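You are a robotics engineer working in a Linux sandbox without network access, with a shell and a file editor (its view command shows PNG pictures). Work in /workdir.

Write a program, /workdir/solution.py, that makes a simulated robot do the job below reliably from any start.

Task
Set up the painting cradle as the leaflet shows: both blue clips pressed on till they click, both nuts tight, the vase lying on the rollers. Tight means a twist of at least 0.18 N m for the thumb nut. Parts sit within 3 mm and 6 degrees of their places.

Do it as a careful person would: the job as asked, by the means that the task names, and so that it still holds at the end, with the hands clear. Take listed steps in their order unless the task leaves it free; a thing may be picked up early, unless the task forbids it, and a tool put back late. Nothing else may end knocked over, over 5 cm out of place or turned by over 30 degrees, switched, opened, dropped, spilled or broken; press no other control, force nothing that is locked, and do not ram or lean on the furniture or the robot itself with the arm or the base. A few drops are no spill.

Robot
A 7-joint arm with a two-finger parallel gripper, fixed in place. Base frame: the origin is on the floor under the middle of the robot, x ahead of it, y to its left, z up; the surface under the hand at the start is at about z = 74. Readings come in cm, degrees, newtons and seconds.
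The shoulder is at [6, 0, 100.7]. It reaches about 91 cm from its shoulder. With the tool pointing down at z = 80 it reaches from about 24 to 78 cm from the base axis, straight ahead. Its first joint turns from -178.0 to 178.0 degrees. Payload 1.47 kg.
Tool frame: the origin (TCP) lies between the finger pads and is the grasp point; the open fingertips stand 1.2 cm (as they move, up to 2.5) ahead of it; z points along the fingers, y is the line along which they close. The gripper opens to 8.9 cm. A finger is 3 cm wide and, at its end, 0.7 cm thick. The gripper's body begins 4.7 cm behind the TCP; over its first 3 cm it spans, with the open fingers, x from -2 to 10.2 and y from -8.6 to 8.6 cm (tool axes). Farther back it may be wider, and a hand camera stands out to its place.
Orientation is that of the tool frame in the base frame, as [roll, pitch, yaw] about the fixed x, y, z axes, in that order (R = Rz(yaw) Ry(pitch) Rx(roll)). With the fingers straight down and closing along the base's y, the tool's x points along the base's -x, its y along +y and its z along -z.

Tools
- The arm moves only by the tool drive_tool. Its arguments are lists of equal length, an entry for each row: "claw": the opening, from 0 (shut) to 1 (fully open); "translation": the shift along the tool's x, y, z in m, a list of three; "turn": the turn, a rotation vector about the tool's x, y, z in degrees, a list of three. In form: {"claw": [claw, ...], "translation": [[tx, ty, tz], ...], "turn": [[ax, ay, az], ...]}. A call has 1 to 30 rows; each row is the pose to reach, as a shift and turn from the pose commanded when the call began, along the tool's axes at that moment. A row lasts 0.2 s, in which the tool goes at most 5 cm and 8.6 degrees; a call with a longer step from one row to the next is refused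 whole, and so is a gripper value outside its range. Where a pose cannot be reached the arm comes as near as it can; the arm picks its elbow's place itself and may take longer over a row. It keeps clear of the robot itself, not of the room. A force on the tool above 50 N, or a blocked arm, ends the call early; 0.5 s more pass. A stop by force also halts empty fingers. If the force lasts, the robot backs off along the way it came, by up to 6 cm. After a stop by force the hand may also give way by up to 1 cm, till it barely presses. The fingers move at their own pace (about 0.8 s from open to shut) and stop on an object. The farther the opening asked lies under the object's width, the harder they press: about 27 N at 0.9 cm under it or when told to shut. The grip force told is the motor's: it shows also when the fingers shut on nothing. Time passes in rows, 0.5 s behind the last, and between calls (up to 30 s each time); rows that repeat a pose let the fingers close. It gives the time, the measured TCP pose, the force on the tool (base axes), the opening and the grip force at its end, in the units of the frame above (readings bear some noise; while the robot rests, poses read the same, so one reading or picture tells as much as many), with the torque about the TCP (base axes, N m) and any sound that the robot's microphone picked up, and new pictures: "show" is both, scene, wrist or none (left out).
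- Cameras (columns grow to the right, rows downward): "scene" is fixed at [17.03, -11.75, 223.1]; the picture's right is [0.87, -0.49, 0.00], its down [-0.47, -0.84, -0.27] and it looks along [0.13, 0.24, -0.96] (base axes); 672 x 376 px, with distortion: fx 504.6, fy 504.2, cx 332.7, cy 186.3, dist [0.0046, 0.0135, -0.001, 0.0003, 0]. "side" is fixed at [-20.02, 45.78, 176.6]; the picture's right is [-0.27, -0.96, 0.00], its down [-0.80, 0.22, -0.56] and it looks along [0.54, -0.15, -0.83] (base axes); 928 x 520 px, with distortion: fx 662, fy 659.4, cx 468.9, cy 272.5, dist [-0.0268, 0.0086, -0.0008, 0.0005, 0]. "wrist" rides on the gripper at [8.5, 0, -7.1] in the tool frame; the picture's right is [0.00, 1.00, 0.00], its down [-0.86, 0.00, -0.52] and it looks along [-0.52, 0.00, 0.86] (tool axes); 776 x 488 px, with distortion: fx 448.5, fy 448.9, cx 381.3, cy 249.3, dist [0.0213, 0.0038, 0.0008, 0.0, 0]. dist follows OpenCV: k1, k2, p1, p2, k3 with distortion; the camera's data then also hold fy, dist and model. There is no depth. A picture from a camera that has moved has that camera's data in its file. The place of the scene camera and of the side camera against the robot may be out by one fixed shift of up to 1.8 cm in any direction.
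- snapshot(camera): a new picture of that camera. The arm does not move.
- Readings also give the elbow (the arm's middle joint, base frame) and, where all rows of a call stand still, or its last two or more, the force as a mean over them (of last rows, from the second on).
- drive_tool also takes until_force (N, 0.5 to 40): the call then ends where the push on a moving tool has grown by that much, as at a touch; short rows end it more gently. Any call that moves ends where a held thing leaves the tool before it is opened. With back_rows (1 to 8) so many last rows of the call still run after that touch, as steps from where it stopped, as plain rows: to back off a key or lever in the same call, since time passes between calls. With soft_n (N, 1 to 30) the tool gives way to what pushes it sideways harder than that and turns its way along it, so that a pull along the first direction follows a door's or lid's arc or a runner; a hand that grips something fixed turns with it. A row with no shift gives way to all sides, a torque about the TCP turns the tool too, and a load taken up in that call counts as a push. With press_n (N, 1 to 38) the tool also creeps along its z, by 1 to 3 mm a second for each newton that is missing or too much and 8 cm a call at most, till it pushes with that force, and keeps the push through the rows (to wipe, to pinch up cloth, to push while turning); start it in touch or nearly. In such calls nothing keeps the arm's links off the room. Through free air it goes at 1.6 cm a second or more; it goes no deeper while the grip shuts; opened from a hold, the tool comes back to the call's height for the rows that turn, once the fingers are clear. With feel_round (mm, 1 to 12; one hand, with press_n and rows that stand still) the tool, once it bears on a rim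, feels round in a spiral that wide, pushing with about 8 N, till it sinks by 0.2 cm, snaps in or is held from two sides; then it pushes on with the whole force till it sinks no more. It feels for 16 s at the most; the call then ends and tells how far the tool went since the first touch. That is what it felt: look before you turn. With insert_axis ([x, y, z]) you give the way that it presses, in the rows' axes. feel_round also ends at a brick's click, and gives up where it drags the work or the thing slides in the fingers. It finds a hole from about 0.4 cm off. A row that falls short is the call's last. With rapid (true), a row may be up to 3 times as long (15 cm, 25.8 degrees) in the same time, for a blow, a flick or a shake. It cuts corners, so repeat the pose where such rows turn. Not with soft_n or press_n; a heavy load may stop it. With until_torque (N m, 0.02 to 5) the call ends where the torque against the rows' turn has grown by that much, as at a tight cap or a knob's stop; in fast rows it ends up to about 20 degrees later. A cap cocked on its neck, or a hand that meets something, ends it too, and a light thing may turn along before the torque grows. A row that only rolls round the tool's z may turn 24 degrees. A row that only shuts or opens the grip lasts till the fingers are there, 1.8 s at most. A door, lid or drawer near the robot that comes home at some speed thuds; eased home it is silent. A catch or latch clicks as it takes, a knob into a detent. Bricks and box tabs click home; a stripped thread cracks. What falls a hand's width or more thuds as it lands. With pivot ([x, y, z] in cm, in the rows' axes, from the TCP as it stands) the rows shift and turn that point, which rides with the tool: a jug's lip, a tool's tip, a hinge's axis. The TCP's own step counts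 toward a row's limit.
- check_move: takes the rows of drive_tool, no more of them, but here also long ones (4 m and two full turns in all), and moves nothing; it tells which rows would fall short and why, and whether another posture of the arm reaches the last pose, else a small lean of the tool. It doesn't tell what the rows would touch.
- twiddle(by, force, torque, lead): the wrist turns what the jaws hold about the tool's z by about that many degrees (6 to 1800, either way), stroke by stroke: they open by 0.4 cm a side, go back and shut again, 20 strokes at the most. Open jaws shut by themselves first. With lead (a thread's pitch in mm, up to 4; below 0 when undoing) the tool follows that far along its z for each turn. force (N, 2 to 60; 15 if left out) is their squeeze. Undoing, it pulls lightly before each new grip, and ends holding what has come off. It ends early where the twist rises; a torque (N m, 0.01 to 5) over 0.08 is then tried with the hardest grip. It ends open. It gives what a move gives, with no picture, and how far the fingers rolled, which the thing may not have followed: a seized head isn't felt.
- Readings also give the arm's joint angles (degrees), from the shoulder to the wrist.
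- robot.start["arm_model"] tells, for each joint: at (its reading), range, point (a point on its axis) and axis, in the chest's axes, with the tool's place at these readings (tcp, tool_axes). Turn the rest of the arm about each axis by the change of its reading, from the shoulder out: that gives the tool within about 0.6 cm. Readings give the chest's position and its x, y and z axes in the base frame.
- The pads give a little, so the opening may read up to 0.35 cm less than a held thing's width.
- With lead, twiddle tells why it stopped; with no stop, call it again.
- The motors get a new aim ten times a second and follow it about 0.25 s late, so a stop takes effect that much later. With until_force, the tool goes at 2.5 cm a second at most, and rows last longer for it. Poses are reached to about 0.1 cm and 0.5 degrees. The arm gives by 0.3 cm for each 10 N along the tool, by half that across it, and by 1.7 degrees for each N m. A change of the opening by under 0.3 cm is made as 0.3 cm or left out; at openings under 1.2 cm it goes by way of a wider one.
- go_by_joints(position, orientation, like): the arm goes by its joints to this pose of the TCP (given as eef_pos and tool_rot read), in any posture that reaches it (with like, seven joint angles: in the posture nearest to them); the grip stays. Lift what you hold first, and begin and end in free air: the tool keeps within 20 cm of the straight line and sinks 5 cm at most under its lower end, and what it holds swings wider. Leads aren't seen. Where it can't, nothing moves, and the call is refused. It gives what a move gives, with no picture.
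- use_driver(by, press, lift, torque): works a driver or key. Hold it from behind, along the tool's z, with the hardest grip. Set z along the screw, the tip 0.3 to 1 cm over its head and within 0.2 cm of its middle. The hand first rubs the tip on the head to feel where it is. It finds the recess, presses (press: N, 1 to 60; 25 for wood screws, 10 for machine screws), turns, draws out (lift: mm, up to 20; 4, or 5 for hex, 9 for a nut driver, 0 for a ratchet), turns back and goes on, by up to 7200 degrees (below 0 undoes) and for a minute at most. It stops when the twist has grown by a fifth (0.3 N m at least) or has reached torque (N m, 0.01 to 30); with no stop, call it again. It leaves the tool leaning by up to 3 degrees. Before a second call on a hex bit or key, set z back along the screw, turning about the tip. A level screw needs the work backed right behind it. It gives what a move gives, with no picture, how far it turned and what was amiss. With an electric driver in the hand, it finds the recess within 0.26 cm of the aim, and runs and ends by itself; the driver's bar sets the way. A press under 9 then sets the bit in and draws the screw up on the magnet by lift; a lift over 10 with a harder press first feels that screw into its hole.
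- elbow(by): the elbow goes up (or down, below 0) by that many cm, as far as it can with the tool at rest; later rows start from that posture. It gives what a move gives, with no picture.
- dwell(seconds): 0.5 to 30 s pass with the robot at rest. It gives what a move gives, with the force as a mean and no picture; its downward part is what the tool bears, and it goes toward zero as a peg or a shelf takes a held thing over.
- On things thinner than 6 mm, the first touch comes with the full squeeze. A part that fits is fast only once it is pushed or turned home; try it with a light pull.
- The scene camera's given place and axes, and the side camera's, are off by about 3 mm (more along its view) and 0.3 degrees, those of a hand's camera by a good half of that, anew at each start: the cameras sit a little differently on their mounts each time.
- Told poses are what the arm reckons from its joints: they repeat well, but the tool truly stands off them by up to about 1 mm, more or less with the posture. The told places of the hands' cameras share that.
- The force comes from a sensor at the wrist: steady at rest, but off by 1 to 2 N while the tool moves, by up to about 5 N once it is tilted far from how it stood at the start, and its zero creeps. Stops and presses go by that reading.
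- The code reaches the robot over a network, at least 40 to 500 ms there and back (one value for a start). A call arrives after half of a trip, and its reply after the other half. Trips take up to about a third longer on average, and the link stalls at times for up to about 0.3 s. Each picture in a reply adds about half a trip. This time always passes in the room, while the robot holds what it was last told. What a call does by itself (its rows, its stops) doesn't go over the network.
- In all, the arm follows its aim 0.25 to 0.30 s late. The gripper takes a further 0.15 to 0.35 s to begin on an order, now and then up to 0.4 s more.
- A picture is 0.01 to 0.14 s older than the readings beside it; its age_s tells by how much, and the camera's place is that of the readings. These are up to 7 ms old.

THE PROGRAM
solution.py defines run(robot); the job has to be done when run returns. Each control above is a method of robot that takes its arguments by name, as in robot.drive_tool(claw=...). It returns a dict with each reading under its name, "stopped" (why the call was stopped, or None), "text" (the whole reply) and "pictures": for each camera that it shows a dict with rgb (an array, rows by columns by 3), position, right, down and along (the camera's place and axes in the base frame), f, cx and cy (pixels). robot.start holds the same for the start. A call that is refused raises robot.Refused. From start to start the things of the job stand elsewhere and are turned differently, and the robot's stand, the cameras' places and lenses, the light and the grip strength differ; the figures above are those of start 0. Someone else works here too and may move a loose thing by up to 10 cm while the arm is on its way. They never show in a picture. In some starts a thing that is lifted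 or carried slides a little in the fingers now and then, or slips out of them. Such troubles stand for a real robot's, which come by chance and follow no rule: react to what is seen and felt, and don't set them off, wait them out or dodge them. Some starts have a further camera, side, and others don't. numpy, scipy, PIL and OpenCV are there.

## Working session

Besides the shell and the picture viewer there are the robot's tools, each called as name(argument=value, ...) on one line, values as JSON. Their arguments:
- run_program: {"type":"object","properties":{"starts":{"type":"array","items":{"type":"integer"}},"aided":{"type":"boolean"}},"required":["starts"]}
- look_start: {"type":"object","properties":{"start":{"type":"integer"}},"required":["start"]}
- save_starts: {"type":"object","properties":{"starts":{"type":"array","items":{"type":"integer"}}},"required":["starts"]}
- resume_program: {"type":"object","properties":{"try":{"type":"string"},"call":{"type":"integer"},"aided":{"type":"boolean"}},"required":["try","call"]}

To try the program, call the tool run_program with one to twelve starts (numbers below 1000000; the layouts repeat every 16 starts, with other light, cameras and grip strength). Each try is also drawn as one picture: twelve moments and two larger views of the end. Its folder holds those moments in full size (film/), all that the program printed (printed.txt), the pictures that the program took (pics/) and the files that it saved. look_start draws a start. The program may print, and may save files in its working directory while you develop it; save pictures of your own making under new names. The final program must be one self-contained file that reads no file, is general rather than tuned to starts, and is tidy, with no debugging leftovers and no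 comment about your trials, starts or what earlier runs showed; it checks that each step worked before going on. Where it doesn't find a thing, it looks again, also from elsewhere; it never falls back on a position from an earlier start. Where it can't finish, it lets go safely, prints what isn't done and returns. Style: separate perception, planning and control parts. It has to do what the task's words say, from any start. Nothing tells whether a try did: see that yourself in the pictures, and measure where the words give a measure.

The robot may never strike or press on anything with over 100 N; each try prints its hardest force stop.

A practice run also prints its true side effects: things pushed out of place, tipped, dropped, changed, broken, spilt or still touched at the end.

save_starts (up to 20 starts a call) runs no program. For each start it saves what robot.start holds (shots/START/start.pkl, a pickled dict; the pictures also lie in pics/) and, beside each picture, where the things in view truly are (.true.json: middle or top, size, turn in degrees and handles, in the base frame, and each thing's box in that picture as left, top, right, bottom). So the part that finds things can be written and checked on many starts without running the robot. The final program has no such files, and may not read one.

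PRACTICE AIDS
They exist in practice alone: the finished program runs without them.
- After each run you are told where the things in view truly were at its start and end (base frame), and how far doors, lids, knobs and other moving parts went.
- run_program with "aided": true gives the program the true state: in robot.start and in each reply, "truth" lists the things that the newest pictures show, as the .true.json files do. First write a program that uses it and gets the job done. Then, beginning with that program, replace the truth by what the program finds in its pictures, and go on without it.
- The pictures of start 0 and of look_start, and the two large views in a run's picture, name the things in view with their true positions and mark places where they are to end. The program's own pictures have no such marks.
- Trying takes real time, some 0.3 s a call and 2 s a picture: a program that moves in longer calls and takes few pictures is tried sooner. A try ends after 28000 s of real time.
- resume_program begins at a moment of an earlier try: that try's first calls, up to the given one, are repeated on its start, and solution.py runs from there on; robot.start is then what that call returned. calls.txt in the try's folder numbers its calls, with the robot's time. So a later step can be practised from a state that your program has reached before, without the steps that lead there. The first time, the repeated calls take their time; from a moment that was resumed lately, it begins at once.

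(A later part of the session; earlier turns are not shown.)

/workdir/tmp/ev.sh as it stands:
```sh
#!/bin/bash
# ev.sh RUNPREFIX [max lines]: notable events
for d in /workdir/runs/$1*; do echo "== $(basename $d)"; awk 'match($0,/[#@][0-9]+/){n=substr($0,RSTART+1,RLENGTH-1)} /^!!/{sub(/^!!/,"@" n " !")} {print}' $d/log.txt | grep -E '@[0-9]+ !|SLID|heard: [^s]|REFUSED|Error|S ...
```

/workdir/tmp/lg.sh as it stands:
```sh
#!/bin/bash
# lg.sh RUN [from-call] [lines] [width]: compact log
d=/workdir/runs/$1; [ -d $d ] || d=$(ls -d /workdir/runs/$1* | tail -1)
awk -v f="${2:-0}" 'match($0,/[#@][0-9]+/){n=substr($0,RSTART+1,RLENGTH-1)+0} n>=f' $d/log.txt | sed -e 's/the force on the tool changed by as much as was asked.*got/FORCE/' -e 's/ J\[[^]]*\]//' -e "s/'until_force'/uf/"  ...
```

run_program(starts=[13,4,5], aided=true)

```text
start 13: the program ran to its end; ended at 1579 s after 532 calls; force stops 0; side effects: none; picture: runs/027_start13/film.png
truly, at the start (base frame, cm): cradle base middle [52.0, 2.0, 79.0], turned -90.0 degrees; drip pan middle [53.2, -42.5, 74.9], turned 167.0 degrees; slotted cheek middle [69.3, 31.0, 78.0], turned -82.0 degrees; rubber roller middle [37.1, 39.6, 75.4], turned -112.0 degrees; rest pillar middle [37.8, -23.5, 76.9], turned -128.0 degrees; slotted cheek middle [70.2, 25.1, 78.0], turned -82.0 degrees; rubber roller middle [55.4, 33.1, 76.2], turned -93.0 degrees; rest pillar middle [55.3, -33.4, 76.9], turned -55.0 degrees; hand rest middle [34.6, 8.8, 74.6], turned -95.0 degrees; brush cup middle [36.2, -33.7, 76.4], turned -16.0 degrees; half painted vase middle [44.3, -19.9, 80.0], turned 3.0 degrees; keeper clip middle [74.2, 43.1, 74.9], turned -74.0 degrees; thumb nut middle [61.1, -35.7, 74.9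], turned -175.0 degrees; keeper clip middle [43.7, 21.6, 74.9], turned -90.0 degrees; thumb nut middle [51.6, -27.5, 74.9], turned -21.0 degrees; leaflet middle [74.5, -4.2, 87.3], turned -89.0 degrees
truly, at the end (base frame, cm): cradle base middle [52.0, 2.0, 79.0], turned -90.0 degrees; drip pan middle [54.1, 1.9, 75.9], turned -90.0 degrees; slotted cheek middle [54.2, 9.5, 78.2], turned -90.0 degrees; rubber roller middle [52.0, 2.0, 79.6], turned -90.0 degrees; rest pillar middle [45.8, -9.1, 78.9], turned 167.0 degrees; slotted cheek middle [54.2, -5.5, 78.2], turned -90.0 degrees; rubber roller middle [56.5, 1.9, 79.6], turned -90.0 degrees; rest pillar middle [45.7, 12.9, 78.9], turned 61.0 degrees; hand rest middle [45.8, 2.1, 82.4], turned -90.0 degrees; brush cup middle [56.0, -10.2, 77.4], turned -6.0 degrees; half painted vase middle [54.2, 2.4, 82.7], turned 180.0 degrees; keeper clip middle [54.2, 9.5, 80.7], turned -90.0 degrees; thumb nut middle [45.8, 13.0, 83.9], turned -70.0 degrees; keeper clip middle [54.2, -5.5, 80.7], turned 90.0 degrees; thumb nut middle [45.8, -9.0, 83.9], turned 144.0 degrees; leaflet middle [74.5, -4.2, 87.3], turned -89.0 degrees
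notes [334, 495, 532]

start 4: the program ran to its end; ended at 2565 s after 842 calls; force stops 0; side effects: none; picture: runs/027_start4/film.png
truly, at the start (base frame, cm): cradle base middle [47.0, -3.0, 79.0], turned -90.0 degrees; drip pan middle [55.8, -27.7, 74.9], turned 90.0 degrees; slotted cheek middle [68.2, 25.1, 78.0], turned -71.0 degrees; rubber roller middle [44.1, 22.7, 76.2], turned -90.0 degrees; rest pillar middle [71.4, -38.4, 76.9], turned -70.0 degrees; slotted cheek middle [70.1, 19.4, 78.0], turned -71.0 degrees; rubber roller middle [49.8, 22.7, 76.2], turned -90.0 degrees; rest pillar middle [66.1, -41.9, 76.9], turned 86.0 degrees; hand rest middle [31.1, 6.6, 74.6], turned 110.0 degrees; brush cup middle [39.2, -30.9, 76.4], turned 1.0 degrees; half painted vase middle [32.4, -20.7, 80.0], turned 13.0 degrees; keeper clip middle [45.9, 48.3, 74.9], turned 102.0 degrees; thumb nut middle [34.0, -14.4, 74.9], turned -81.0 degrees; keeper clip middle [33.1, 27.9, 74.9], turned 116.0 degrees; thumb nut middle [39.7, -24.6, 74.9], turned 159.0 degrees; roller holder middle [46.9, 22.7, 74.7], turned -90.0 degrees
truly, at the end (base frame, cm): cradle base middle [47.0, -3.0, 79.0], turned -90.0 degrees; drip pan middle [49.2, -3.0, 75.9], turned 90.0 degrees; slotted cheek middle [49.2, 4.5, 78.2], turned -90.0 degrees; rubber roller middle [47.0, -3.2, 79.6], turned 90.0 degrees; rest pillar middle [40.8, -14.0, 78.9], turned -3.0 degrees; slotted cheek middle [49.2, -10.6, 78.2], turned -90.0 degrees; rubber roller middle [51.4, -3.1, 79.6], turned -90.0 degrees; rest pillar middle [40.8, 7.9, 78.9], turned 57.0 degrees; hand rest middle [40.8, -2.9, 82.4], turned 90.0 degrees; brush cup middle [51.0, -15.0, 77.4],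 turned -14.0 degrees; half painted vase middle [49.2, -2.8, 82.7], turned -180.0 degrees; keeper clip middle [49.2, -10.6, 80.7], turned 90.0 degrees; thumb nut middle [40.8, -14.0, 83.9], turned -47.0 degrees; keeper clip middle [49.2, 4.5, 80.7], turned 90.0 degrees; thumb nut middle [40.8, 8.0, 83.9], turned -63.0 degrees; leaflet middle [72.3, -8.8, 87.3], turned -90.0 degrees
notes [174, 206, 349, 372, 397, 413, 424, 454, 457, 483, 525, 528, 539, 559, 569, 600, 603, 631, 643, 649]

start 5: the program ran to its end; ended at 1407 s after 449 calls; force stops 0; side effects: none; picture: runs/027_start5/film.png
truly, at the start (base frame, cm): cradle base middle [46.0, 27.6, 79.0], turned -45.0 degrees; drip pan middle [77.4, 6.4, 74.9], turned 19.0 degrees; slotted cheek middle [32.5, 60.8, 78.0], turned -45.0 degrees; rubber roller middle [21.8, 41.1, 76.2], turned -31.0 degrees; rest pillar middle [57.1, 9.0, 76.9], turned -166.0 degrees; slotted cheek middle [36.8, 56.6, 78.0], turned -45.0 degrees; rubber roller middle [26.8, 68.7, 75.4], turned 29.0 degrees; rest pillar middle [57.5, 2.0, 76.9], turned 147.0 degrees; hand rest middle [31.3, 18.3, 74.6], turned -39.0 degrees; brush cup middle [59.9, -3.2, 76.4], turned -29.0 degrees; half painted vase middle [81.3, 18.7, 80.0], turned 129.0 degrees; keeper clip middle [10.1, 38.2, 74.9], turned 55.0 degrees; thumb nut middle [63.1, 6.4, 74.9], turned -72.0 degrees; keeper clip middle [11.2, 59.3, 74.9], turned 114.0 degrees; thumb nut middle [46.8, 7.8, 74.9], turned 161.0 degrees; roller holder middle [23.3, 43.5, 74.7], turned -31.0 degrees
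truly, at the end (base frame, cm): cradle base middle [46.0, 27.6, 79.0], turned -45.0 degrees; drip pan middle [47.6, 29.2, 75.9], turned -45.0 degrees; slotted cheek middle [42.2, 34.4, 78.2], turned -45.0 degrees; rubber roller middle [46.0, 27.5, 79.6], turned -45.0 degrees; rest pillar middle [49.3, 15.4, 78.9], turned 152.0 degrees; slotted cheek middle [52.8, 23.9, 78.2], turned -45.0 degrees; rubber roller middle [49.1, 30.7, 79.6], turned -45.0 degrees; rest pillar middle [33.7, 30.9, 78.9], turned -92.0 degrees; hand rest middle [41.6, 23.3, 82.4], turned -45.0 degrees; brush cup middle [57.3, 21.9, 77.4], turned 108.0 degrees; half painted vase middle [47.4, 29.2, 82.7], turned 45.0 degrees; keeper clip middle [42.2, 34.4, 80.7], turned -45.0 degrees; thumb nut middle [33.8, 31.0, 83.9], turned 33.0 degrees; keeper clip middle [52.8, 23.9, 80.7], turned 135.0 degrees; thumb nut middle [49.4, 15.4, 83.9], turned -127.0 degrees; leaflet middle [61.8, 43.7, 87.3], turned -38.0 degrees
notes [209, 449]
```

```bash
cd /workdir; tmp/ev.sh 027_start13 24 100; tmp/ev.sh 027_start5 14 100; tmp/lg.sh 027_start13 495 90 150 | grep -vE "^  #" | tail -22
```

```text
== 027_start13
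@69 ! MESS the nut does not show where it was|@81 ! MESS no plan clip|@89 ! MESS the part has left the fingers|@91 ! MESSED|@102 5s FOUND nut [ 39.08 -35.91 74.9 ] mytilt178 s0.92 err[-0.12 -0.11 0. ] 0.0 tilt180|@113 9s FOUND vase [ 44.45 -20.01 79.99] mytilt0 s0.78 err[-0.05 -0.11 -0.01] 0.0 tilt0|@124 6s FOUND cup [ 38.99 -44.29 75.79] mytilt90 s0.78 err[-0.11 0.01 -0.01] -0.0 tilt90|@135 9s FOUND clip [40.62 29.35 75.09] mytilt90 s0.87 err[ 0.02 -0.05 0.09] 9.8 tilt91|@277 8s FOUND clip [39.75 51.96 74.96] mytilt0 s0.95 err[-0.05 -0.04 0.06] -0.2 tilt0|@289 INHAND clip off[ 0.11 -0.04 0.29] tilt0 SLID|@334 ! hand rest: the part has left the fingers|@347 22s FOUND hand rest [34.48 8.85 74.79] mytilt0 s0.79 err[-0.02 -0.05 0.19] 0.1 tilt0|@381 plan_step took 10s|@406 5s FOUND nut [ 48.4 -36.43 75.4 ] mytilt90 s0.90 err[-0.1 -0.03 0.1 ] -0.0 tilt90|@429 4s FOUND nut [ 49.96 -44.92 74.99] mytilt0 s0.96 err[-0.14 -0.02 0.09] -0.0 tilt0|@495 ! vase: the part has left the fingers|@508 11s FOUND vase [54.21 1.36 82.82] mytilt90 s0.64 err[-0.09 -0.24 0.12] 0.0 tilt90|@516 INHAND vase off[ 0.48 -0.03 0.07] tilt90 SLID
== 027_start5
@51 ! MESS no plan cup|@76 ! MESS no plan pan|@76 ! MESS no plan pillar|@76 ! MESSED|@86 7s FOUND cup [ 65.54 -11.63 75.81] mytilt90 s0.85 err[-0.06 -0.03 0.01] -0.0 tilt90|@97 5s FOUND nut [64.44 -2.3 75.35] mytilt90 s0.87 err[-0.06 -0. 0.05] -0.0 tilt90|@108 21s FOUND pan [66.82 14.95 79.46] mytilt90 s0.74 err[ 0.02 -0.05 0.06] 19.1 tilt90|@119 5s FOUND pillar [57.5 1.92 76.97] mytilt0 s0.94 err[ 0. -0.08 0.07] -0.0 tilt0|@209 ! roller: the fingers met something on the way to the roller|@220 8s FOUND roller [22.44 74.47 75.51] mytilt6 s0.94 err[-0.06 -0.03 0.11] -0.4 tilt9|@369 5s FOUND nut [58.09 3.66 74.95] mytilt0 s0.99 err[-0.01 -0.04 0.05] -0.0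 tilt0|@420 INHAND cup off[-0.26 -0.16 0.18] tilt180 SLID
! put @495 Slipped: the part has left the fingers
!! vase: the part has left the fingers
> search @497 vase vase
> look_for @497 vase [54.1  1.9 86.9] vase
    @508 review 0s ['vase']
    @508 find_fallen 11s FOUND vase [54.21  1.36 82.82] mytilt90 s0.64  err[-0.09 -0.24  0.12] 0.0 tilt90
> take @508 vase cost0.8 lean1/0 open7.6/6.4
    @510 sight vase s0.63 n90 d[ 0.01 -0.29  0.    0.    0.    0.25] err[-0.08 -0.53  0.12] -0.0 tilt90
> put @514 vase cost0.8 lean1/0 open7.6/6.4
    @516 INHAND vase off[ 0.48 -0.03  0.07] tilt90 SLID
    @516 sight_base cradle base s0.00 n0 d[0. 0. 0. 0. 0. 0.] err[-0.05 -0.08  0.2 ] -0.1 tilt0
    @518 insert SHORT [ 0.1   0.   -0.13] True
> inspect @531  
    @531 inspect cradle base s0.89 n1307 d[-0.01 -0.01 -0.   -0.   -0.    0.03] err[-0.05 -0.09  0.2 ] -0.1 tilt0
    @531 fit_in_place vase s0.52 n252 d[ 0.04  0.27 -0.   -0.    0.   -0.  ] err[-0.02 -0.22  0.27] -0.0 tilt90
    @531 fit_in_place vase s0.53 n253 d[  0.07   0.33  -0.19  -0.19 -30.36  -0.04] err[ 0.02 -0.16  0.09] -0.0 tilt90
!! The cradle is set up.
cpu 133.703412522
```

```bash
cd /workdir; tmp/ev.sh 027_start4 60 100
```

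```text
== 027_start4
@55 ! MESS no plan cheek|@60 ! MESS the clip does not show where it was|@72 ! MESS no plan pillar|@85 ! MESSED|@96 18s FOUND cheek [35.39 39.68 78.53] mytilt90 s0.78 err[-0.11 0.08 0.03] -2.6 tilt90|@107 9s FOUND clip [34.08 20.63 74.94] mytilt0 s0.95 err[-0.02 0.03 0.04] 0.3 tilt0|@120 5s FOUND pillar [ 71.42 -38.43 77. ] mytilt0 s0.94 err[ 0.02 -0.03 0.1 ] -0.0 tilt0|@131 8s FOUND roller [67.64 43.31 75.49] mytilt6 s0.98 err[-0.06 0.01 0.09] 0.5 tilt9|@174 ! cheek: the part has left the fingers|@187 17s FOUND cheek [56.83 23.49 75.36] mytilt95 s0.75 err[-0.07 0.09 0.06] -51.0 tilt95|@206 ! cheek does not show where it was|@217 17s FOUND cheek [48.96 39.99 78.61] mytilt90 s0.69 confirmed err[-0.04 -0.01 0.11] -61.5 tilt90|@228 INHAND cheek off[-0.33 0.04 0.39] tilt5 SLID|@296 INHAND roller off[-0.13 -0.03 0.44] tilt9 SLID|@349 ! pillar: the hand does not get at the pillar|@360 5s FOUND pillar [ 71.43 -38.42 77.01] mytilt0 s0.88 confirmed err[ 0.03 -0.02 0.11] -0.0 tilt0|@372 5s FOUND pillar [ 71.44 -38.42 77. ] mytilt0 s0.98 confirmed err[ 0.04 -0.02 0.1 ] -0.0 tilt0|@372 plan_step took 9s|@372 ! pillar: the hand does not get at the pillar|@384 5s FOUND pillar [ 71.42 -38.42 77.01] mytilt0 s0.90 confirmed err[ 0.02 -0.02 0.11] -0.0 tilt0|@397 5s FOUND pillar [ 71.42 -38.42 77. ] mytilt0 s0.97 confirmed err[ 0.02 -0.02 0.1 ] -0.0 tilt0|@397 plan_step took 11s|@397 ! pillar: the hand does not get at the pillar|@409 5s FOUND pillar [ 71.42 -38.44 77.01] mytilt0 s0.89 confirmed err[ 0.02 -0.04 0.11] -0.0 tilt0|@412 ! a view is left out: no place to look from|@421 4s None|@423 ! a view is left out: no place to look from|@430 4s None|@453 ! a view is left out: no place to look from|@456 ! a view is left out: no place to look from|@460 3s None|@474 5s None|@482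 ! a view is left out: no place to look from|@486 4s None|@521 5s None|@524 ! a view is left out: no place to look from|@527 ! a view is left out: no place to look from|@531 3s None|@538 ! a view is left out: no place to look from|@542 4s None|@555 5s FOUND pillar [ 71.42 -38.43 77. ] mytilt0 s0.96 confirmed err[ 0.02 -0.03 0.1 ] -0.0 tilt0|@558 ! a view is left out: no place to look from|@566 4s None|@568 ! a view is left out: no place to look from|@577 4s None|@599 ! a view is left out: no place to look from|@602 ! a view is left out: no place to look from|@606 3s None|@622 6s None|@630 ! a view is left out: no place to look from|@633 5s None|@643 ! pillar: the fingers did not close on the part|@649 ! a view is left out: the arm did not get there (out of reach)|@658 4s FOUND pillar [ 66.12 -41.91 77.01] mytilt0 s0.92 confirmed err[ 0.02 -0.01 0.11] 0.0 tilt0|@667 ! pillar: the fingers did not close on the part|@673 ! a view is left out: the arm did not get there (out of reach)|@682 4s FOUND pillar [ 66.13 -41.92 77.01] mytilt0 s0.91 confirmed err[ 0.03 -0.02 0.11] 0.0 tilt0|@685 ! pillar: the arm did not get there (out of reach)|@694 ! pillar: the fingers did not close on the part|@700 ! a view is left out: the arm did not get there (out of reach)
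```

```bash
cd /workdir; ls; wc -l src/*.py; ls tmp | head -80; cat build.sh
```

```text
build.sh
dev_drop.py
dev_log.py
dev_mess.py
dev_scatter.py
dev_survey.py
dev_thorough.py
dev_x.py
log.txt
pics
runs
shots
solution.py
src
start0
tmp
   230 src/10_geometry.py
   353 src/20_models.py
   229 src/30_view.py
   191 src/40_scene.py
   167 src/45_fallen.py
   474 src/50_planning.py
   130 src/60_control.py
   162 src/65_scout.py
   274 src/70_job.py
  2210 total
a.png
b.png
b1.png
b2.png
b3.png
c.png
cal.py
cal_006_start16.pkl
cal_006_start18.pkl
cal_006_start19.pkl
cal_006_start20.pkl
cal_007_start17.pkl
cal_007_start21.pkl
cal_007_start22.pkl
cal_007_start24.pkl
cal_007_start25.pkl
cal_007_start26.pkl
cal_007_start27.pkl
cal_007_start29.pkl
cal_007_start30.pkl
cal_007_start31.pkl
cases.pkl
col.py
dcam7.npy
dd.py
dim.py
dv.py
e1.py
e2.py
e3.py
e30.py
e31.py
e32.py
e33.py
e4.py
e5.py
e6.py
e7.py
ed.py
ev.sh
feat.pkl
fk.py
found
geo.py
k.py
l0.png
l1.png
l2.png
ld.py
lg.sh
lib0.py
m0.png
m1.png
mkw.py
mont.py
ov.py
pairs.pkl
pairs.py
plot.py
sh.py
sol.py
t1.py
t10.py
t11.py
t12.py
t13.py
t14.py
t15.py
t16.py
t17.py
t18.py
t19.py
t2.py
t20.py
t21.py
t22.py
t23.py
t3.py
t4.py
t5.py
#!/bin/bash
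# usage: build.sh [dev files...]
cd /workdir; cat src/*.py > tmp/sol.py; cat tmp/sol.py "$@" > solution.py
```

```bash
cd /workdir; cat src/10_geometry.py src/20_models.py
```

```text
"""Sets up the painting cradle in the order of its leaflet.

Units are centimetres, degrees and newtons; a pose is a 4 x 4 matrix.
Sections: geometry, models, perception, planning, control, the job.
"""
import itertools
from collections import Counter
from dataclasses import dataclass, field, replace
from functools import cached_property, lru_cache

import cv2
import numpy as np
from numpy.linalg import inv, norm
from scipy.spatial import ConvexHull
from scipy.spatial.transform import Rotation


class Trouble(Exception):
    """A step did not go as planned; it may be tried again."""


# ======================================================================
# Geometry
# ======================================================================

UP = np.array([0.0, 0.0, 1.0])


def frame(x=0.0, y=0.0, z=0.0, yaw=0.0, pitch=0.0, roll=0.0):
    angles = np.radians([yaw, pitch, roll])
    (cy, cp, cr), (sy, sp, sr) = np.cos(angles), np.sin(angles)
    return np.array([[cy * cp, cy * sp * sr - sy * cr, cy * sp * cr + sy * sr, x],
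                     [sy * cp, sy * sp * sr + cy * cr, sy * sp * cr - cy * sr, y],
                     [-sp, cp * sr, cp * cr, z],
                     [0, 0, 0, 1]])


def nudge(change):
    """The pose for a shift and a rotation vector, six numbers in all."""
    pose = np.eye(4)
    pose[:3, :3] = cv2.Rodrigues(np.radians(np.asarray(change[3:], float)))[0]
    pose[:3, 3] = change[:3]
    return pose


def difference(start, end):
    """Shift and rotation vector from one pose to another, in the first one's axes."""
    step = inv(start) @ end
    return np.r_[step[:3, 3], Rotation.from_matrix(step[:3, :3]).as_rotvec(degrees=True)]


def shifted(pose, x=0.0, y=0.0, z=0.0):
    """The pose moved along the room's axes."""
    moved = pose.copy()
    moved[..., :3, 3] += x, y, z
    return moved


def spun(pose, angle, centre):
    """The pose turned about the vertical through a point."""
    return frame(*centre, angle) @ shifted(pose, *-np.asarray(centre))


def apply(pose, points):
    """Points carried by a pose, or by each of many poses."""
    shift = pose[:3, 3] if pose.ndim == 2 else pose[..., None, :3, 3]
    return np.asarray(points, float) @ np.swapaxes(pose[..., :3, :3], -1, -2) + shift


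def unit(vectors):
    return vectors / (norm(vectors, axis=-1, keepdims=True) + 1e-12)


def dot(a, b):
    return np.sum(a * b, axis=-1)


def heading(vector):
    return np.degrees(np.arctan2(vector[1], vector[0]))


def wrap(angle):
    return (angle + 180.0) % 360.0 - 180.0


def gap(a, b):
    """Level distance between two poses."""
    return norm(a[:2, 3] - b[:2, 3])


def straight(start, end, step=3.5, turn=7.0):
    """Poses on the line from start (left out) to end."""
    change = difference(start, end)
    count = int(np.ceil(max(norm(change[:3]) / step, norm(change[3:]) / turn, 1e-6)))
    return [start @ nudge(change * k / count) for k in range(1, count + 1)]


def circle(radius, z, x=0.0, y=0.0, count=32):
    angle = np.arange(count) * 2 * np.pi / count
    return np.c_[x + radius * np.cos(angle), y + radius * np.sin(angle), np.full(count, z)]


def oblong(half_x, half_y, z, radius=0.0, x=0.0, y=0.0):
    """Counterclockwise outline of a rectangle with round corners."""
    points = []
    for quarter, (sx, sy) in enumerate([(1, 1), (-1, 1), (-1, -1), (1, -1)]):
        for angle in np.radians(90 * quarter + np.linspace(0, 90, 5 if radius else 1)):
            points.append([x + sx * (half_x - radius) + radius * np.cos(angle),
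                           y + sy * (half_y - radius) + radius * np.sin(angle), z])
    return np.array(points)


def box(xs, ys, zs):
    return np.array(list(itertools.product(xs, ys, zs)), float)


def drum(profile, x=0.0, y=0.0):
    """Corner points of a convex body of revolution, from (radius, height) pairs."""
    return np.vstack([circle(radius, z, x, y, 12) for radius, z in profile])


class Solids:
    """A set of convex bodies, each given by its bounding planes."""

    def __init__(self, bodies=()):
        self.bodies = list(bodies)
        self.planes = np.vstack(self.bodies) if self.bodies else np.zeros((0, 4))
        self.first = np.cumsum([0] + [len(body) for body in self.bodies[:-1]])

    @classmethod
    def around(cls, point_sets):
        """The hulls of sets of points. Planes that touch a tall one aslant make its distances truer."""
        slants = unit(box((-1, 0, 1), (-1, 0, 1), (1,)))
        bodies = []
        for points in point_sets:
            planes = ConvexHull(points).equations
            if np.ptp(points[:, 2]) > 1.4:
                planes = np.r_[planes, np.c_[slants, -(points @ slants.T).max(axis=0)]]
            bodies.append(np.unique(planes.round(6), axis=0))
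        return cls(bodies)

    def at(self, pose):
        back = inv(pose)
        return Solids(body @ back for body in self.bodies)

    def grown(self, margin):
        return Solids(body - [0, 0, 0, margin] for body in self.bodies)

    def __add__(self, other):
        return Solids(self.bodies + other.bodies)

    def near(self, point, radius):
        return Solids(body for body in self.bodies if (body @ np.r_[point, 1]).max() < radius)

    def _heights(self, points):
        return points @ self.planes[:, :3].T + self.planes[:, 3]

    def distance(self, points):
        """A lower bound of each point's distance to the bodies; negative inside."""
        if not self.bodies:
            return np.full(points.shape[:-1], np.inf)
        flat = np.c_[points.reshape(-1, 3), np.ones(points.size // 3)].T.astype(np.float32)
        least = np.min([(body.astype(np.float32) @ flat).max(axis=0) for body in self.bodies], axis=0)
        return least.reshape(points.shape[:-1])

    def hide(self, eye, points):
        """Whether a body stands between the eye and each point."""
        if not self.bodies or not len(points):
            return np.zeros(len(points), bool)
        near = self._heights(eye)
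        slope = self._heights(points) - near
        slope[np.abs(slope) < 1e-9] = 1e-9
        cut = -near / slope
        enter = np.maximum.reduceat(np.where(slope < 0, cut, 0.0), self.first, axis=1)
        leave = np.minimum.reduceat(np.where(slope > 0, cut, 1.0), self.first, axis=1)
        return (np.maximum(enter, 0.0) < np.minimum(leave, 1.0)).any(axis=1)


NOTHING = Solids()
OUTLINE, CREASE, BORDER = 0, 1, 2


@dataclass
class Edges:
    """Directed edges with the normals of the faces on their left and right.

    An OUTLINE edge shows only against the background, a CREASE also between its two
    faces, and a BORDER has the part's colour on its left face alone.
    """
    start: np.ndarray
    end: np.ndarray
    left: np.ndarray
    right: np.ndarray
    style: np.ndarray

    def at(self, pose):
        turn = pose[:3, :3].T
        return Edges(apply(pose, self.start), apply(pose, self.end),
                     self.left @ turn, self.right @ turn, self.style)

    def __add__(self, other):
        return Edges(*(np.concatenate(pair) for pair in zip(vars(self).values(), vars(other).values())))


def loft(rings, styles=None, ribs=OUTLINE, hollow=False):
    """Edges of a body, or a hollow in a level top, through counterclockwise rings, lowest first."""
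    rings = np.array(rings)[:, ::-1] if hollow else np.array(rings)
    ahead = np.roll(rings, -1, axis=1)
    along = ahead - rings
    sides = unit(np.cross(along[:-1] + along[1:], rings[1:] + ahead[1:] - rings[:-1] - ahead[:-1]))
    top = np.tile(UP, (1, rings.shape[1], 1))
    faces = np.concatenate([top if hollow else -top, sides, top])
    level = Edges(*(a.reshape(-1, 3) for a in (rings, ahead, faces[1:], faces[:-1])),
                  np.repeat(styles or [OUTLINE] * len(rings), rings.shape[1]))
    rising = Edges(*(a.reshape(-1, 3) for a in (rings[:-1], rings[1:], np.roll(sides, 1, axis=1), sides)),
                   np.full(sides.shape[0] * sides.shape[1], ribs))
    return level + rising


def lathe(profile, styles=None, x=0.0, y=0.0, hollow=False):
    return loft([circle(radius, z, x, y) for radius, z in profile], styles, hollow=hollow)


def patch(outline, hole=False, style=BORDER):
    """The border of a flat, level area of the part's colour, or of a hole in it."""
    outline = outline[::-1] if hole else outline
    normals = np.tile(UP, (len(outline), 1))
    return Edges(outline, np.roll(outline, -1, axis=0), normals, normals, np.full(len(outline), style))


# ======================================================================
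# Models: the parts, their places on the cradle, the hand
# ======================================================================

@dataclass
class Hold:
    """A place where the jaws may take a part."""
    point: tuple
    width: float
    cost: float = 0.0
    across: int = 1     # the part's axis that the jaws close along


def holds_along(z, width, aside):
    """The middle of a long part and, as a second choice, a place towards either end."""
    return [Hold((x, 0, z), width, 0.6 * (x != 0)) for x in (0, -aside, aside)]


AS_LAID_OUT, ON_END, ON_SIDE = frame(), frame(pitch=90), frame(roll=90)


@dataclass(eq=False)
class Kind:
    """A kind of part. Its origin is under its middle, x runs along a long part."""
    name: str
    colour: str
    edges: Edges
    bodies: list
    holds: list = ()
    axis: int = None            # the axis that it is round about
    patch: np.ndarray = None    # the corners of what shows of its colour, if not all its edges
    stances: list = (AS_LAID_OUT,)      # how it can be put on the table, the most useful way first
    tipped_edges: Edges = None  # what shows when it does not stand, if that is more

    def __post_init__(self):
        self.patch = self.edges.start if self.patch is None else self.patch
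        self.tipped_edges = self.tipped_edges or self.edges
        self.solids = Solids.around(self.bodies)
        self.corners = np.vstack(self.bodies)
        self.middle = (self.corners.min(axis=0) + self.corners.max(axis=0)) / 2
        self.skin = np.vstack([skin_points(body) for body in self.bodies])

    def resting(self, stance, spot, yaw):
        """The pose in which it rests in a stance with its middle over a spot."""
        pose = stance @ frame(*-self.middle)
        return frame(*spot, yaw) @ shifted(pose, z=-apply(pose, self.corners)[:, 2].min())


def skin_points(body, spacing=1.2):
    """Evenly spread points on the edges of a convex body."""
    pairs = {tuple(sorted(pair)) for face in ConvexHull(body).simplices
             for pair in itertools.combinations(face, 2)}
    points = np.vstack([np.linspace(body[i], body[j], int(norm(body[i] - body[j]) / spacing) + 2)
                        for i, j in sorted(pairs)])
    return points[np.unique(np.round(points / spacing), axis=0, return_index=True)[1]]


BASE_TOP, POCKET_FLOOR, STUD_TOP = 2.0, 1.0, 10.1
CRADLE_Y, CHEEK_X, NOTCH_X, CHEEK_TOP, AXLE_Z = 2.2, 7.5, 2.2, 5.9, 4.6
STUD_X, STUD_Y, CUP_X, CUP_Y = 11.0, -6.2, 12.1, 4.0
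CLIP_SKIRT, ROLLER_RADIUS, VASE_RADIUS, SLOT_FLOOR = 1.1, 1.4, 2.5, 0.8


def model_base():
    edges = loft([oblong(14.97, 8.47, z, 0.8) for z in (POCKET_FLOOR, BASE_TOP)])
    throat, styles = BASE_TOP - 0.2, [BORDER, OUTLINE, OUTLINE]
    for x, half_x, half_y in ((-CHEEK_X, 0.65, 4.58), (CHEEK_X, 0.65, 4.58), (0, 5.6, 2.85)):
        edges += loft([oblong(half_x + e, half_y + e, z, 0, x, CRADLE_Y)
                       for e, z in ((0, POCKET_FLOOR), (0, throat), (0.2, BASE_TOP))], styles, hollow=True)
    edges += lathe([(1.87, POCKET_FLOOR), (1.87, throat), (2.07, BASE_TOP)], styles, CUP_X, CUP_Y, True)
    strips = [((-15, 15), (-8.5, -2.4)), ((-15, 15), (6.8, 8.5)), ((-15, -8.2), (-3, 7)),
              ((-6.8, -5.6), (-3, 7)), ((5.6, 6.8), (-3, 7)), ((8.2, 10.2), (-3, 7))]
    bodies = [box(xs, ys, (0, throat)) for xs, ys in strips]
    bodies += [drum([(0.3, BASE_TOP), (0.3, STUD_TOP)], x, STUD_Y) for x in (-STUD_X, STUD_X)]
    return Kind("cradle base", "board", edges, bodies)


def model_pan():
    edges = loft([oblong(5.43, 2.7, z, 0.57) for z in (0, 1.8)]) + patch(oblong(5.2, 2.47, 1.8, 0.35), style=CREASE)
    return Kind("drip pan", "white", edges, [box((-5.45, 5.45), (-2.7, 2.7), (0, 1.8))],
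                holds_along(1.45, 5.4, 3.2) + [Hold((x, 0, 0.9), 5.4, 1.0) for x in (-3.6, 3.6)],
                stances=(AS_LAID_OUT, ON_END))


def model_cheek():
    top, low, bevel = CHEEK_TOP, AXLE_Z - 0.4, 0.3
    lands = [(NOTCH_X + 0.45, 4.5), (-NOTCH_X + 0.45, NOTCH_X - 0.45), (-4.5, -NOTCH_X - 0.45)]
    profile, bodies = [(-4.5, 0), (4.5, 0)], [box((-4.5, 4.5), (-0.6, 0.6), (0, low))]
    for index, (left, right) in enumerate(lands):
        land = [(right, low), (right, top - bevel), (right - bevel, top),
                (left + bevel, top), (left, top - bevel), (left, low)]
        profile += land[index == 0:len(land) - (index == 2)]
        bodies.append(np.array([(x, y, z) for x, z in land for y in (-0.6, 0.6)]))
    edges = loft([[(x, z, y) for x, z in profile] for y in (-0.6, 0.6)], [CREASE] * 2, CREASE)
    bodies.append(drum([(0.28, top), (0.2, 6.4)]))
    holds = holds_along(4.9, 1.2, 3.0) + [Hold((x, 0, top / 2), top, 1.0, 2) for x in (-3.4, -2, 2, 3.4)]
    return Kind("slotted cheek", "beech", edges.at(ON_SIDE), bodies, holds, stances=(AS_LAID_OUT, ON_END, ON_SIDE))


def model_roller():
    rubber = [(ROLLER_RADIUS, -6.37), (ROLLER_RADIUS, 6.37)]
    bodies = [apply(ON_END, drum(profile)) for profile in (rubber, [(0.4, -8.6), (0.4, 8.6)])]
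    edges = lathe(rubber, [CREASE] * 2).at(ON_END)
    return Kind("rubber roller", "red", edges, bodies, holds_along(0, 2 * ROLLER_RADIUS, 3.0), 0)


def model_clip():
    edges = loft([oblong(3.8, 0.97, z, 0.3) for z in (CLIP_SKIRT, 1.8)]) + patch(circle(0.31, 1.8), hole=True)
    bodies = [box((-3.8, 3.8), (-1, 1), (CLIP_SKIRT, 1.8))]
    for y in (-0.8, 0.8):
        edges += loft([oblong(1.4, 0.17, z, 0, 0, y) for z in (0, CLIP_SKIRT)])
        bodies.append(box((-1.4, 1.4), (y - 0.17, y + 0.17), (0, CLIP_SKIRT)))
    holds = holds_along(1.45, 2.0, 2.2) + [Hold((0, 0, z), 7.6, 1.0, 0) for z in (1.45, 1.2)]
    return Kind("keeper clip", "blue", edges, bodies, holds, stances=(AS_LAID_OUT, ON_SIDE))


def model_pillar():
    """Of bright steel; while it stands, its side mirrors the table and only the top shows well."""
    profile = [(1.1, 0), (1.1, 5.8)]
    top = patch(circle(1.1, 5.8)) + patch(circle(0.34, 5.8), hole=True)
    return Kind("rest pillar", "steel", top + top.at(frame(z=5.8, roll=180)), [drum(profile)], [Hold((0, 0, 4.9), 2.2), Hold((0, 0, 3.4), 2.2, 1.0)], 2,
                circle(1.1, 5.8), (AS_LAID_OUT, ON_END), lathe(profile, [CREASE] * 2))


def model_rest():
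    edges = loft([oblong(12.8 - bevel, 1.4 - bevel, z, 0.8 - bevel)
                  for bevel, z in ((0.03, 0.1), (0.03, 1.0), (0.2, 1.2))])
    for x in (-STUD_X, STUD_X):
        edges += patch(circle(0.43, 1.2, x), hole=True)
    holds = [Hold((x, 0, 0.7), 2.8) for x in (-4.5, 4.5)]       # from where the camera sees a hole
    return Kind("hand rest", "walnut", edges, [box((-12.8, 12.8), (-1.4, 1.4), (0, 1.2))], holds)


def model_nut():
    profile = [(1.27, 0), (1.27, 1.36), (0.65, 1.8)]
    return Kind("thumb nut", "black", lathe(profile), [drum(profile)], [Hold((0, 0, 0.9), 2.54)], 2,
                stances=(AS_LAID_OUT, ON_END))


def model_cup():
    profile = [(1.8, 0), (1.8, 4.8)]
    edges = lathe(profile) + lathe([(1.62, 0.5), (1.62, 4.8)], hollow=True)
    return Kind("brush cup", "green", edges, [drum(profile)], [Hold((0, 0, 3.9), 3.6), Hold((0, 0, 1.5), 3.6, 2.0)], 2,
                circle(1.64, 4.8), (AS_LAID_OUT, ON_END))


def model_vase():
    """The painted band round its foot, which shows well, and the clear glass, which shows faintly."""
    paint = lathe([(VASE_RADIUS, 0.55), (VASE_RADIUS, 4.0)])
    profile = [(VASE_RADIUS, 0), (VASE_RADIUS, 8.4), (1.45, 10.6), (2.0, 12.1)]
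    bodies = [drum(profile[:3]), drum(profile[2:])]
    vase = Kind("vase", "purple", paint, bodies, [Hold((0, 0, 5.8), 2 * VASE_RADIUS)], 2, circle(1.3, 2.2),
                (AS_LAID_OUT, ON_END))
    return vase, Kind("vase's glass", "any", lathe(profile), bodies, axis=2)


def model_leaflet():
    """Origin under the middle of the front edge; the sheet leans back along y."""
    sheet = loft([oblong(21, 14.85, z, 0, 0, 14.85) for z in (-0.2, 0)]).at(frame(z=0.1, roll=63))
    wedge = [(x, y, z) for x in (-21, 21) for y, z in ((0, 0), (13.5, 26.6), (14.2, 26.3), (19.3, 0))]
    return Kind("leaflet", "paper", sheet, [np.array(wedge, float)], patch=oblong(21, 1.5, 0, 0, 0, 1.5))


def model_tray(name, colour, half_x, half_y, height):
    edges = loft([oblong(half_x, half_y, z, 0.7) for z in (0, height)])
    return Kind(name, colour, edges, [box((-half_x, half_x), (-half_y, half_y), (0, height))])


BASE, PAN, CHEEK, ROLLER, CLIP = model_base(), model_pan(), model_cheek(), model_roller(), model_clip()
PILLAR, REST, NUT, CUP, LEAFLET = model_pillar(), model_rest(), model_nut(), model_cup(), model_leaflet()
VASE, GLASS = model_vase()
BOARD = Solids.around([box((-15, 15), (-8.5, 8.5), (0, BASE_TOP))])     # the base without its pockets
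ROLLER_TRAY = model_tray("roller holder", "beech red", 7.6, 5.2, 1.4)
CHEEK_TRAY = model_tray("cheek holder", "beech", 5.77, 5.57, 2.0)
STOCK = [(CHEEK_TRAY, 1), (CHEEK, 2), (ROLLER_TRAY, 1), (ROLLER, 2), (REST, 1), (CUP, 1), (PAN, 1), (CLIP, 2),
         (VASE, 1), (NUT, 2), (PILLAR, 2)]


@lru_cache(maxsize=None)
def symmetries(kind):
    if kind.axis is None:
        return np.array([frame(), frame(yaw=180)])
    turns = [nudge(angle * np.eye(6)[3 + kind.axis]) for angle in range(0, 360, 6)]
    if kind in (ROLLER, PILLAR):
        turns += [turn @ frame(*kind.middle, pitch=180) @ frame(*-kind.middle) for turn in turns]
    return np.array(turns)


def equivalents(kind, poses):
    """The poses that are the same to a part as a pose, or as any of several."""
    return (np.reshape(poses, (-1, 1, 4, 4)) @ symmetries(kind)).reshape(-1, 4, 4)


@dataclass(eq=False)
class Part:
    kind: Kind
    pose: np.ndarray
    score: float = 1.0      # the share of its visible edges that the pictures bore out
    shown: int = 0          # how many points on those edges were in view
    confirmed: bool = False     # a close look from all sides has borne out where it was thought to be

    @cached_property
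    def solids(self):
        return self.kind.solids.at(self.pose)

    @property
    def middle(self):
        return apply(self.pose, self.kind.middle)

    @property
    def corners(self):
        return apply(self.pose, self.kind.corners)

    def tilt_from(self, stance):
        """How far it is from resting in a stance; what makes no difference to its shape does not count."""
        ups = equivalents(self.kind, stance)[:, 2, :3]
        return np.degrees(np.arccos(np.clip(ups @ self.pose[2, :3], -1, 1).max()))

    def miss(self, other):
        """How far it stands out of the room that another pose of it fills."""
        return other.solids.distance(self.corners).max()

    def sits_as(self, meant):
        slack = 0.18 if self.kind in (ROLLER, VASE) else 0.35      # the others are held by their guides
        return norm(self.middle - meant.middle) < slack and self.miss(meant) < 0.5


@dataclass(eq=False)
class Step:
    """One part's place on the base, as the leaflet shows it."""
    kind: Kind
    place: np.ndarray
    travel: float               # from where the part meets its guides to its place
    most_lean: float = 50.0     # of the tool that brings it


def leaflet_steps():
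    axle = POCKET_FLOOR + AXLE_Z
    clip = POCKET_FLOOR + CHEEK_TOP - CLIP_SKIRT
    rest = BASE_TOP + 5.8
    vase = axle + np.sqrt((ROLLER_RADIUS + VASE_RADIUS) ** 2 - NOTCH_X ** 2)
    sides = (-1, 1)
    return ([Step(PAN, frame(0, CRADLE_Y, POCKET_FLOOR), 1.0)]
            + [Step(CHEEK, frame(s * CHEEK_X, CRADLE_Y, POCKET_FLOOR, 90), 1.0) for s in sides]
            + [Step(ROLLER, frame(0, CRADLE_Y + s * NOTCH_X, axle), 1.5) for s in sides]
            + [Step(CLIP, frame(s * CHEEK_X, CRADLE_Y, clip, 90), 1.1, 31.0) for s in sides]
            + [Step(PILLAR, frame(s * STUD_X, STUD_Y, BASE_TOP), STUD_TOP - BASE_TOP) for s in sides]
            + [Step(REST, frame(0, STUD_Y, rest), STUD_TOP - rest)]
            + [Step(NUT, frame(s * STUD_X, STUD_Y, rest + 1.2), 1.0, 2.0) for s in sides]
            + [Step(CUP, frame(CUP_X, CUP_Y, POCKET_FLOOR), 1.0)]
            + [Step(VASE, frame(-6.05, CRADLE_Y, vase) @ ON_END, 1.2)])


@dataclass
class Table:
    """The top: its middle with y pointing away from the robot, and its half length and depth."""
    pose: np.ndarray
    half: np.ndarray

    @property
    def z(self):
        return self.pose[2, 3]

    def holds(self, points, margin=0.0):
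        return np.all(np.abs(apply(inv(self.pose), points)[..., :2]) < self.half - margin, axis=-1)

    @property
    def solids(self):
        """The top and the walls that may stand along its ends and its back."""
        x, y = self.half + 0.5
        planes = [(0, 0, 1, 0), (1, 0, 0, x), (-1, 0, 0, x), (0, -1, 0, y)]
        return Solids(np.array([plane], float) for plane in planes).at(self.pose)


@dataclass
class World:
    """What stands where, as last seen."""
    table: Table
    base: Part = None
    things: list = field(default_factory=list)      # loose parts, holders, the leaflet
    done: list = field(default_factory=list)        # the steps whose parts are on the base
    lost: list = field(default_factory=list)        # parts that have gone missing, where they were last
    failed: list = field(default_factory=list)      # tool poses at which something went wrong

    def fitted(self, step):
        return Part(step.kind, self.base.pose @ step.place)

    def parts(self, without=()):
        found = [thing for thing in self.things + [self.base] if thing and thing not in without]
        return found + [self.fitted(step) for step in self.done if step not in without]

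    def changed(self, gone=(), new=()):
        return replace(self, things=[thing for thing in self.things if thing not in gone] + list(new))

    def of(self, kind):
        return [thing for thing in self.things if thing.kind is kind]

    def missing(self):
        """The kinds of which something is not accounted for, once for each piece."""
        known = [part.kind for part in self.parts()]
        return [kind for kind, count in STOCK for _ in range(count - known.count(kind))]

    def lose(self, part):
        self.things.remove(part)
        self.lost.append(part)

    def screens(self, without=()):
        """What may hide a part from a camera. The holders don't count: parts sit down in them."""
        return self.solids([*without, *self.of(ROLLER_TRAY), *self.of(CHEEK_TRAY)])

    def solids(self, without=()):
        return sum((part.solids for part in self.parts(without)), Solids())

    def obstacles(self):
        board = BOARD.at(self.base.pose) if self.base else NOTHING
        return self.solids() + board + self.table.solids + PEDESTAL


SHOULDER = np.array([6.0, 0.0, 100.7])
UPPER_ARM, FOREARM, FOREARM_KINK, WRIST_BACK, WRIST_ASIDE = 29.77, 35.12, np.radians(12.75), 24.68, 7.6
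PEDESTAL = Solids.around([drum([(9.0, 60), (9.0, 108)], *SHOULDER[:2])])
HAND_DOWN = frame(roll=180)
FULL_OPENING = 8.88


def fingertip(opening):
    """How far the fingertips stand ahead of the TCP; they swing on links 5.5 cm long."""
    return np.sqrt(5.5 ** 2 - (3.55 - (FULL_OPENING - opening) / 2) ** 2) - 3.0


def hand_balls(opening):
    """Balls (x, y, z, radius) that fill the hand, in the tool's frame."""
    tip, inner = fingertip(opening), opening / 2
    knuckle = np.array([0, 5.8 + 0.24 * opening, tip - 6.8 - 0.17 * opening, 1.0])
    half = [(x, inner + 0.35, tip - back, 0.35) for x in (-1.15, 0, 1.15) for back in np.arange(0.35, 4.3, 0.75)]
    half += [(0, inner + 0.6, tip - back, 0.6) for back in (1.6, 2.6, 3.6)]
    half += list(np.linspace([0, inner + 0.9, tip - 4.8, 1.0], knuckle, 4))
    half += [(0, 3.3, -6.9, 2.2), (0, 1.1, -6.9, 2.2), (0, 2.4, -10.0, 3.0), (0, 1.5, -14.0, 4.0)]
    rest = [(9.4, 0, -8.6, 2.3), (6.8, 0, -10.8, 1.1), (4.6, 0, -12.2, 1.1), (-4.0, 0, -10.5, 2.8),
            (0, 0, -18.0, 5.5), (0, 0, -24.0, 5.5)]
    return np.vstack([half, np.array(half) * [1, -1, 1, 1], rest])


@lru_cache(maxsize=None)
def finger_solids(opening):
    """What the fingers hide from the hand's camera, in the tool's frame."""
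    tip, inner = fingertip(opening), opening / 2
    return Solids.around(box(xs, side * (inner + np.array(ys)), tip - np.array(zs)) for side in (-1, 1)
                         for xs, ys, zs in (((-1.6, 1.6), (0, 0.75), (0, 4.4)),
                                            ((-1.0, 1.0), (0, 1.3), (0.7, 4.4)),
                                            ((-1.6, 1.6), (-0.1, 2.2), (4.0, 8.0))))
```

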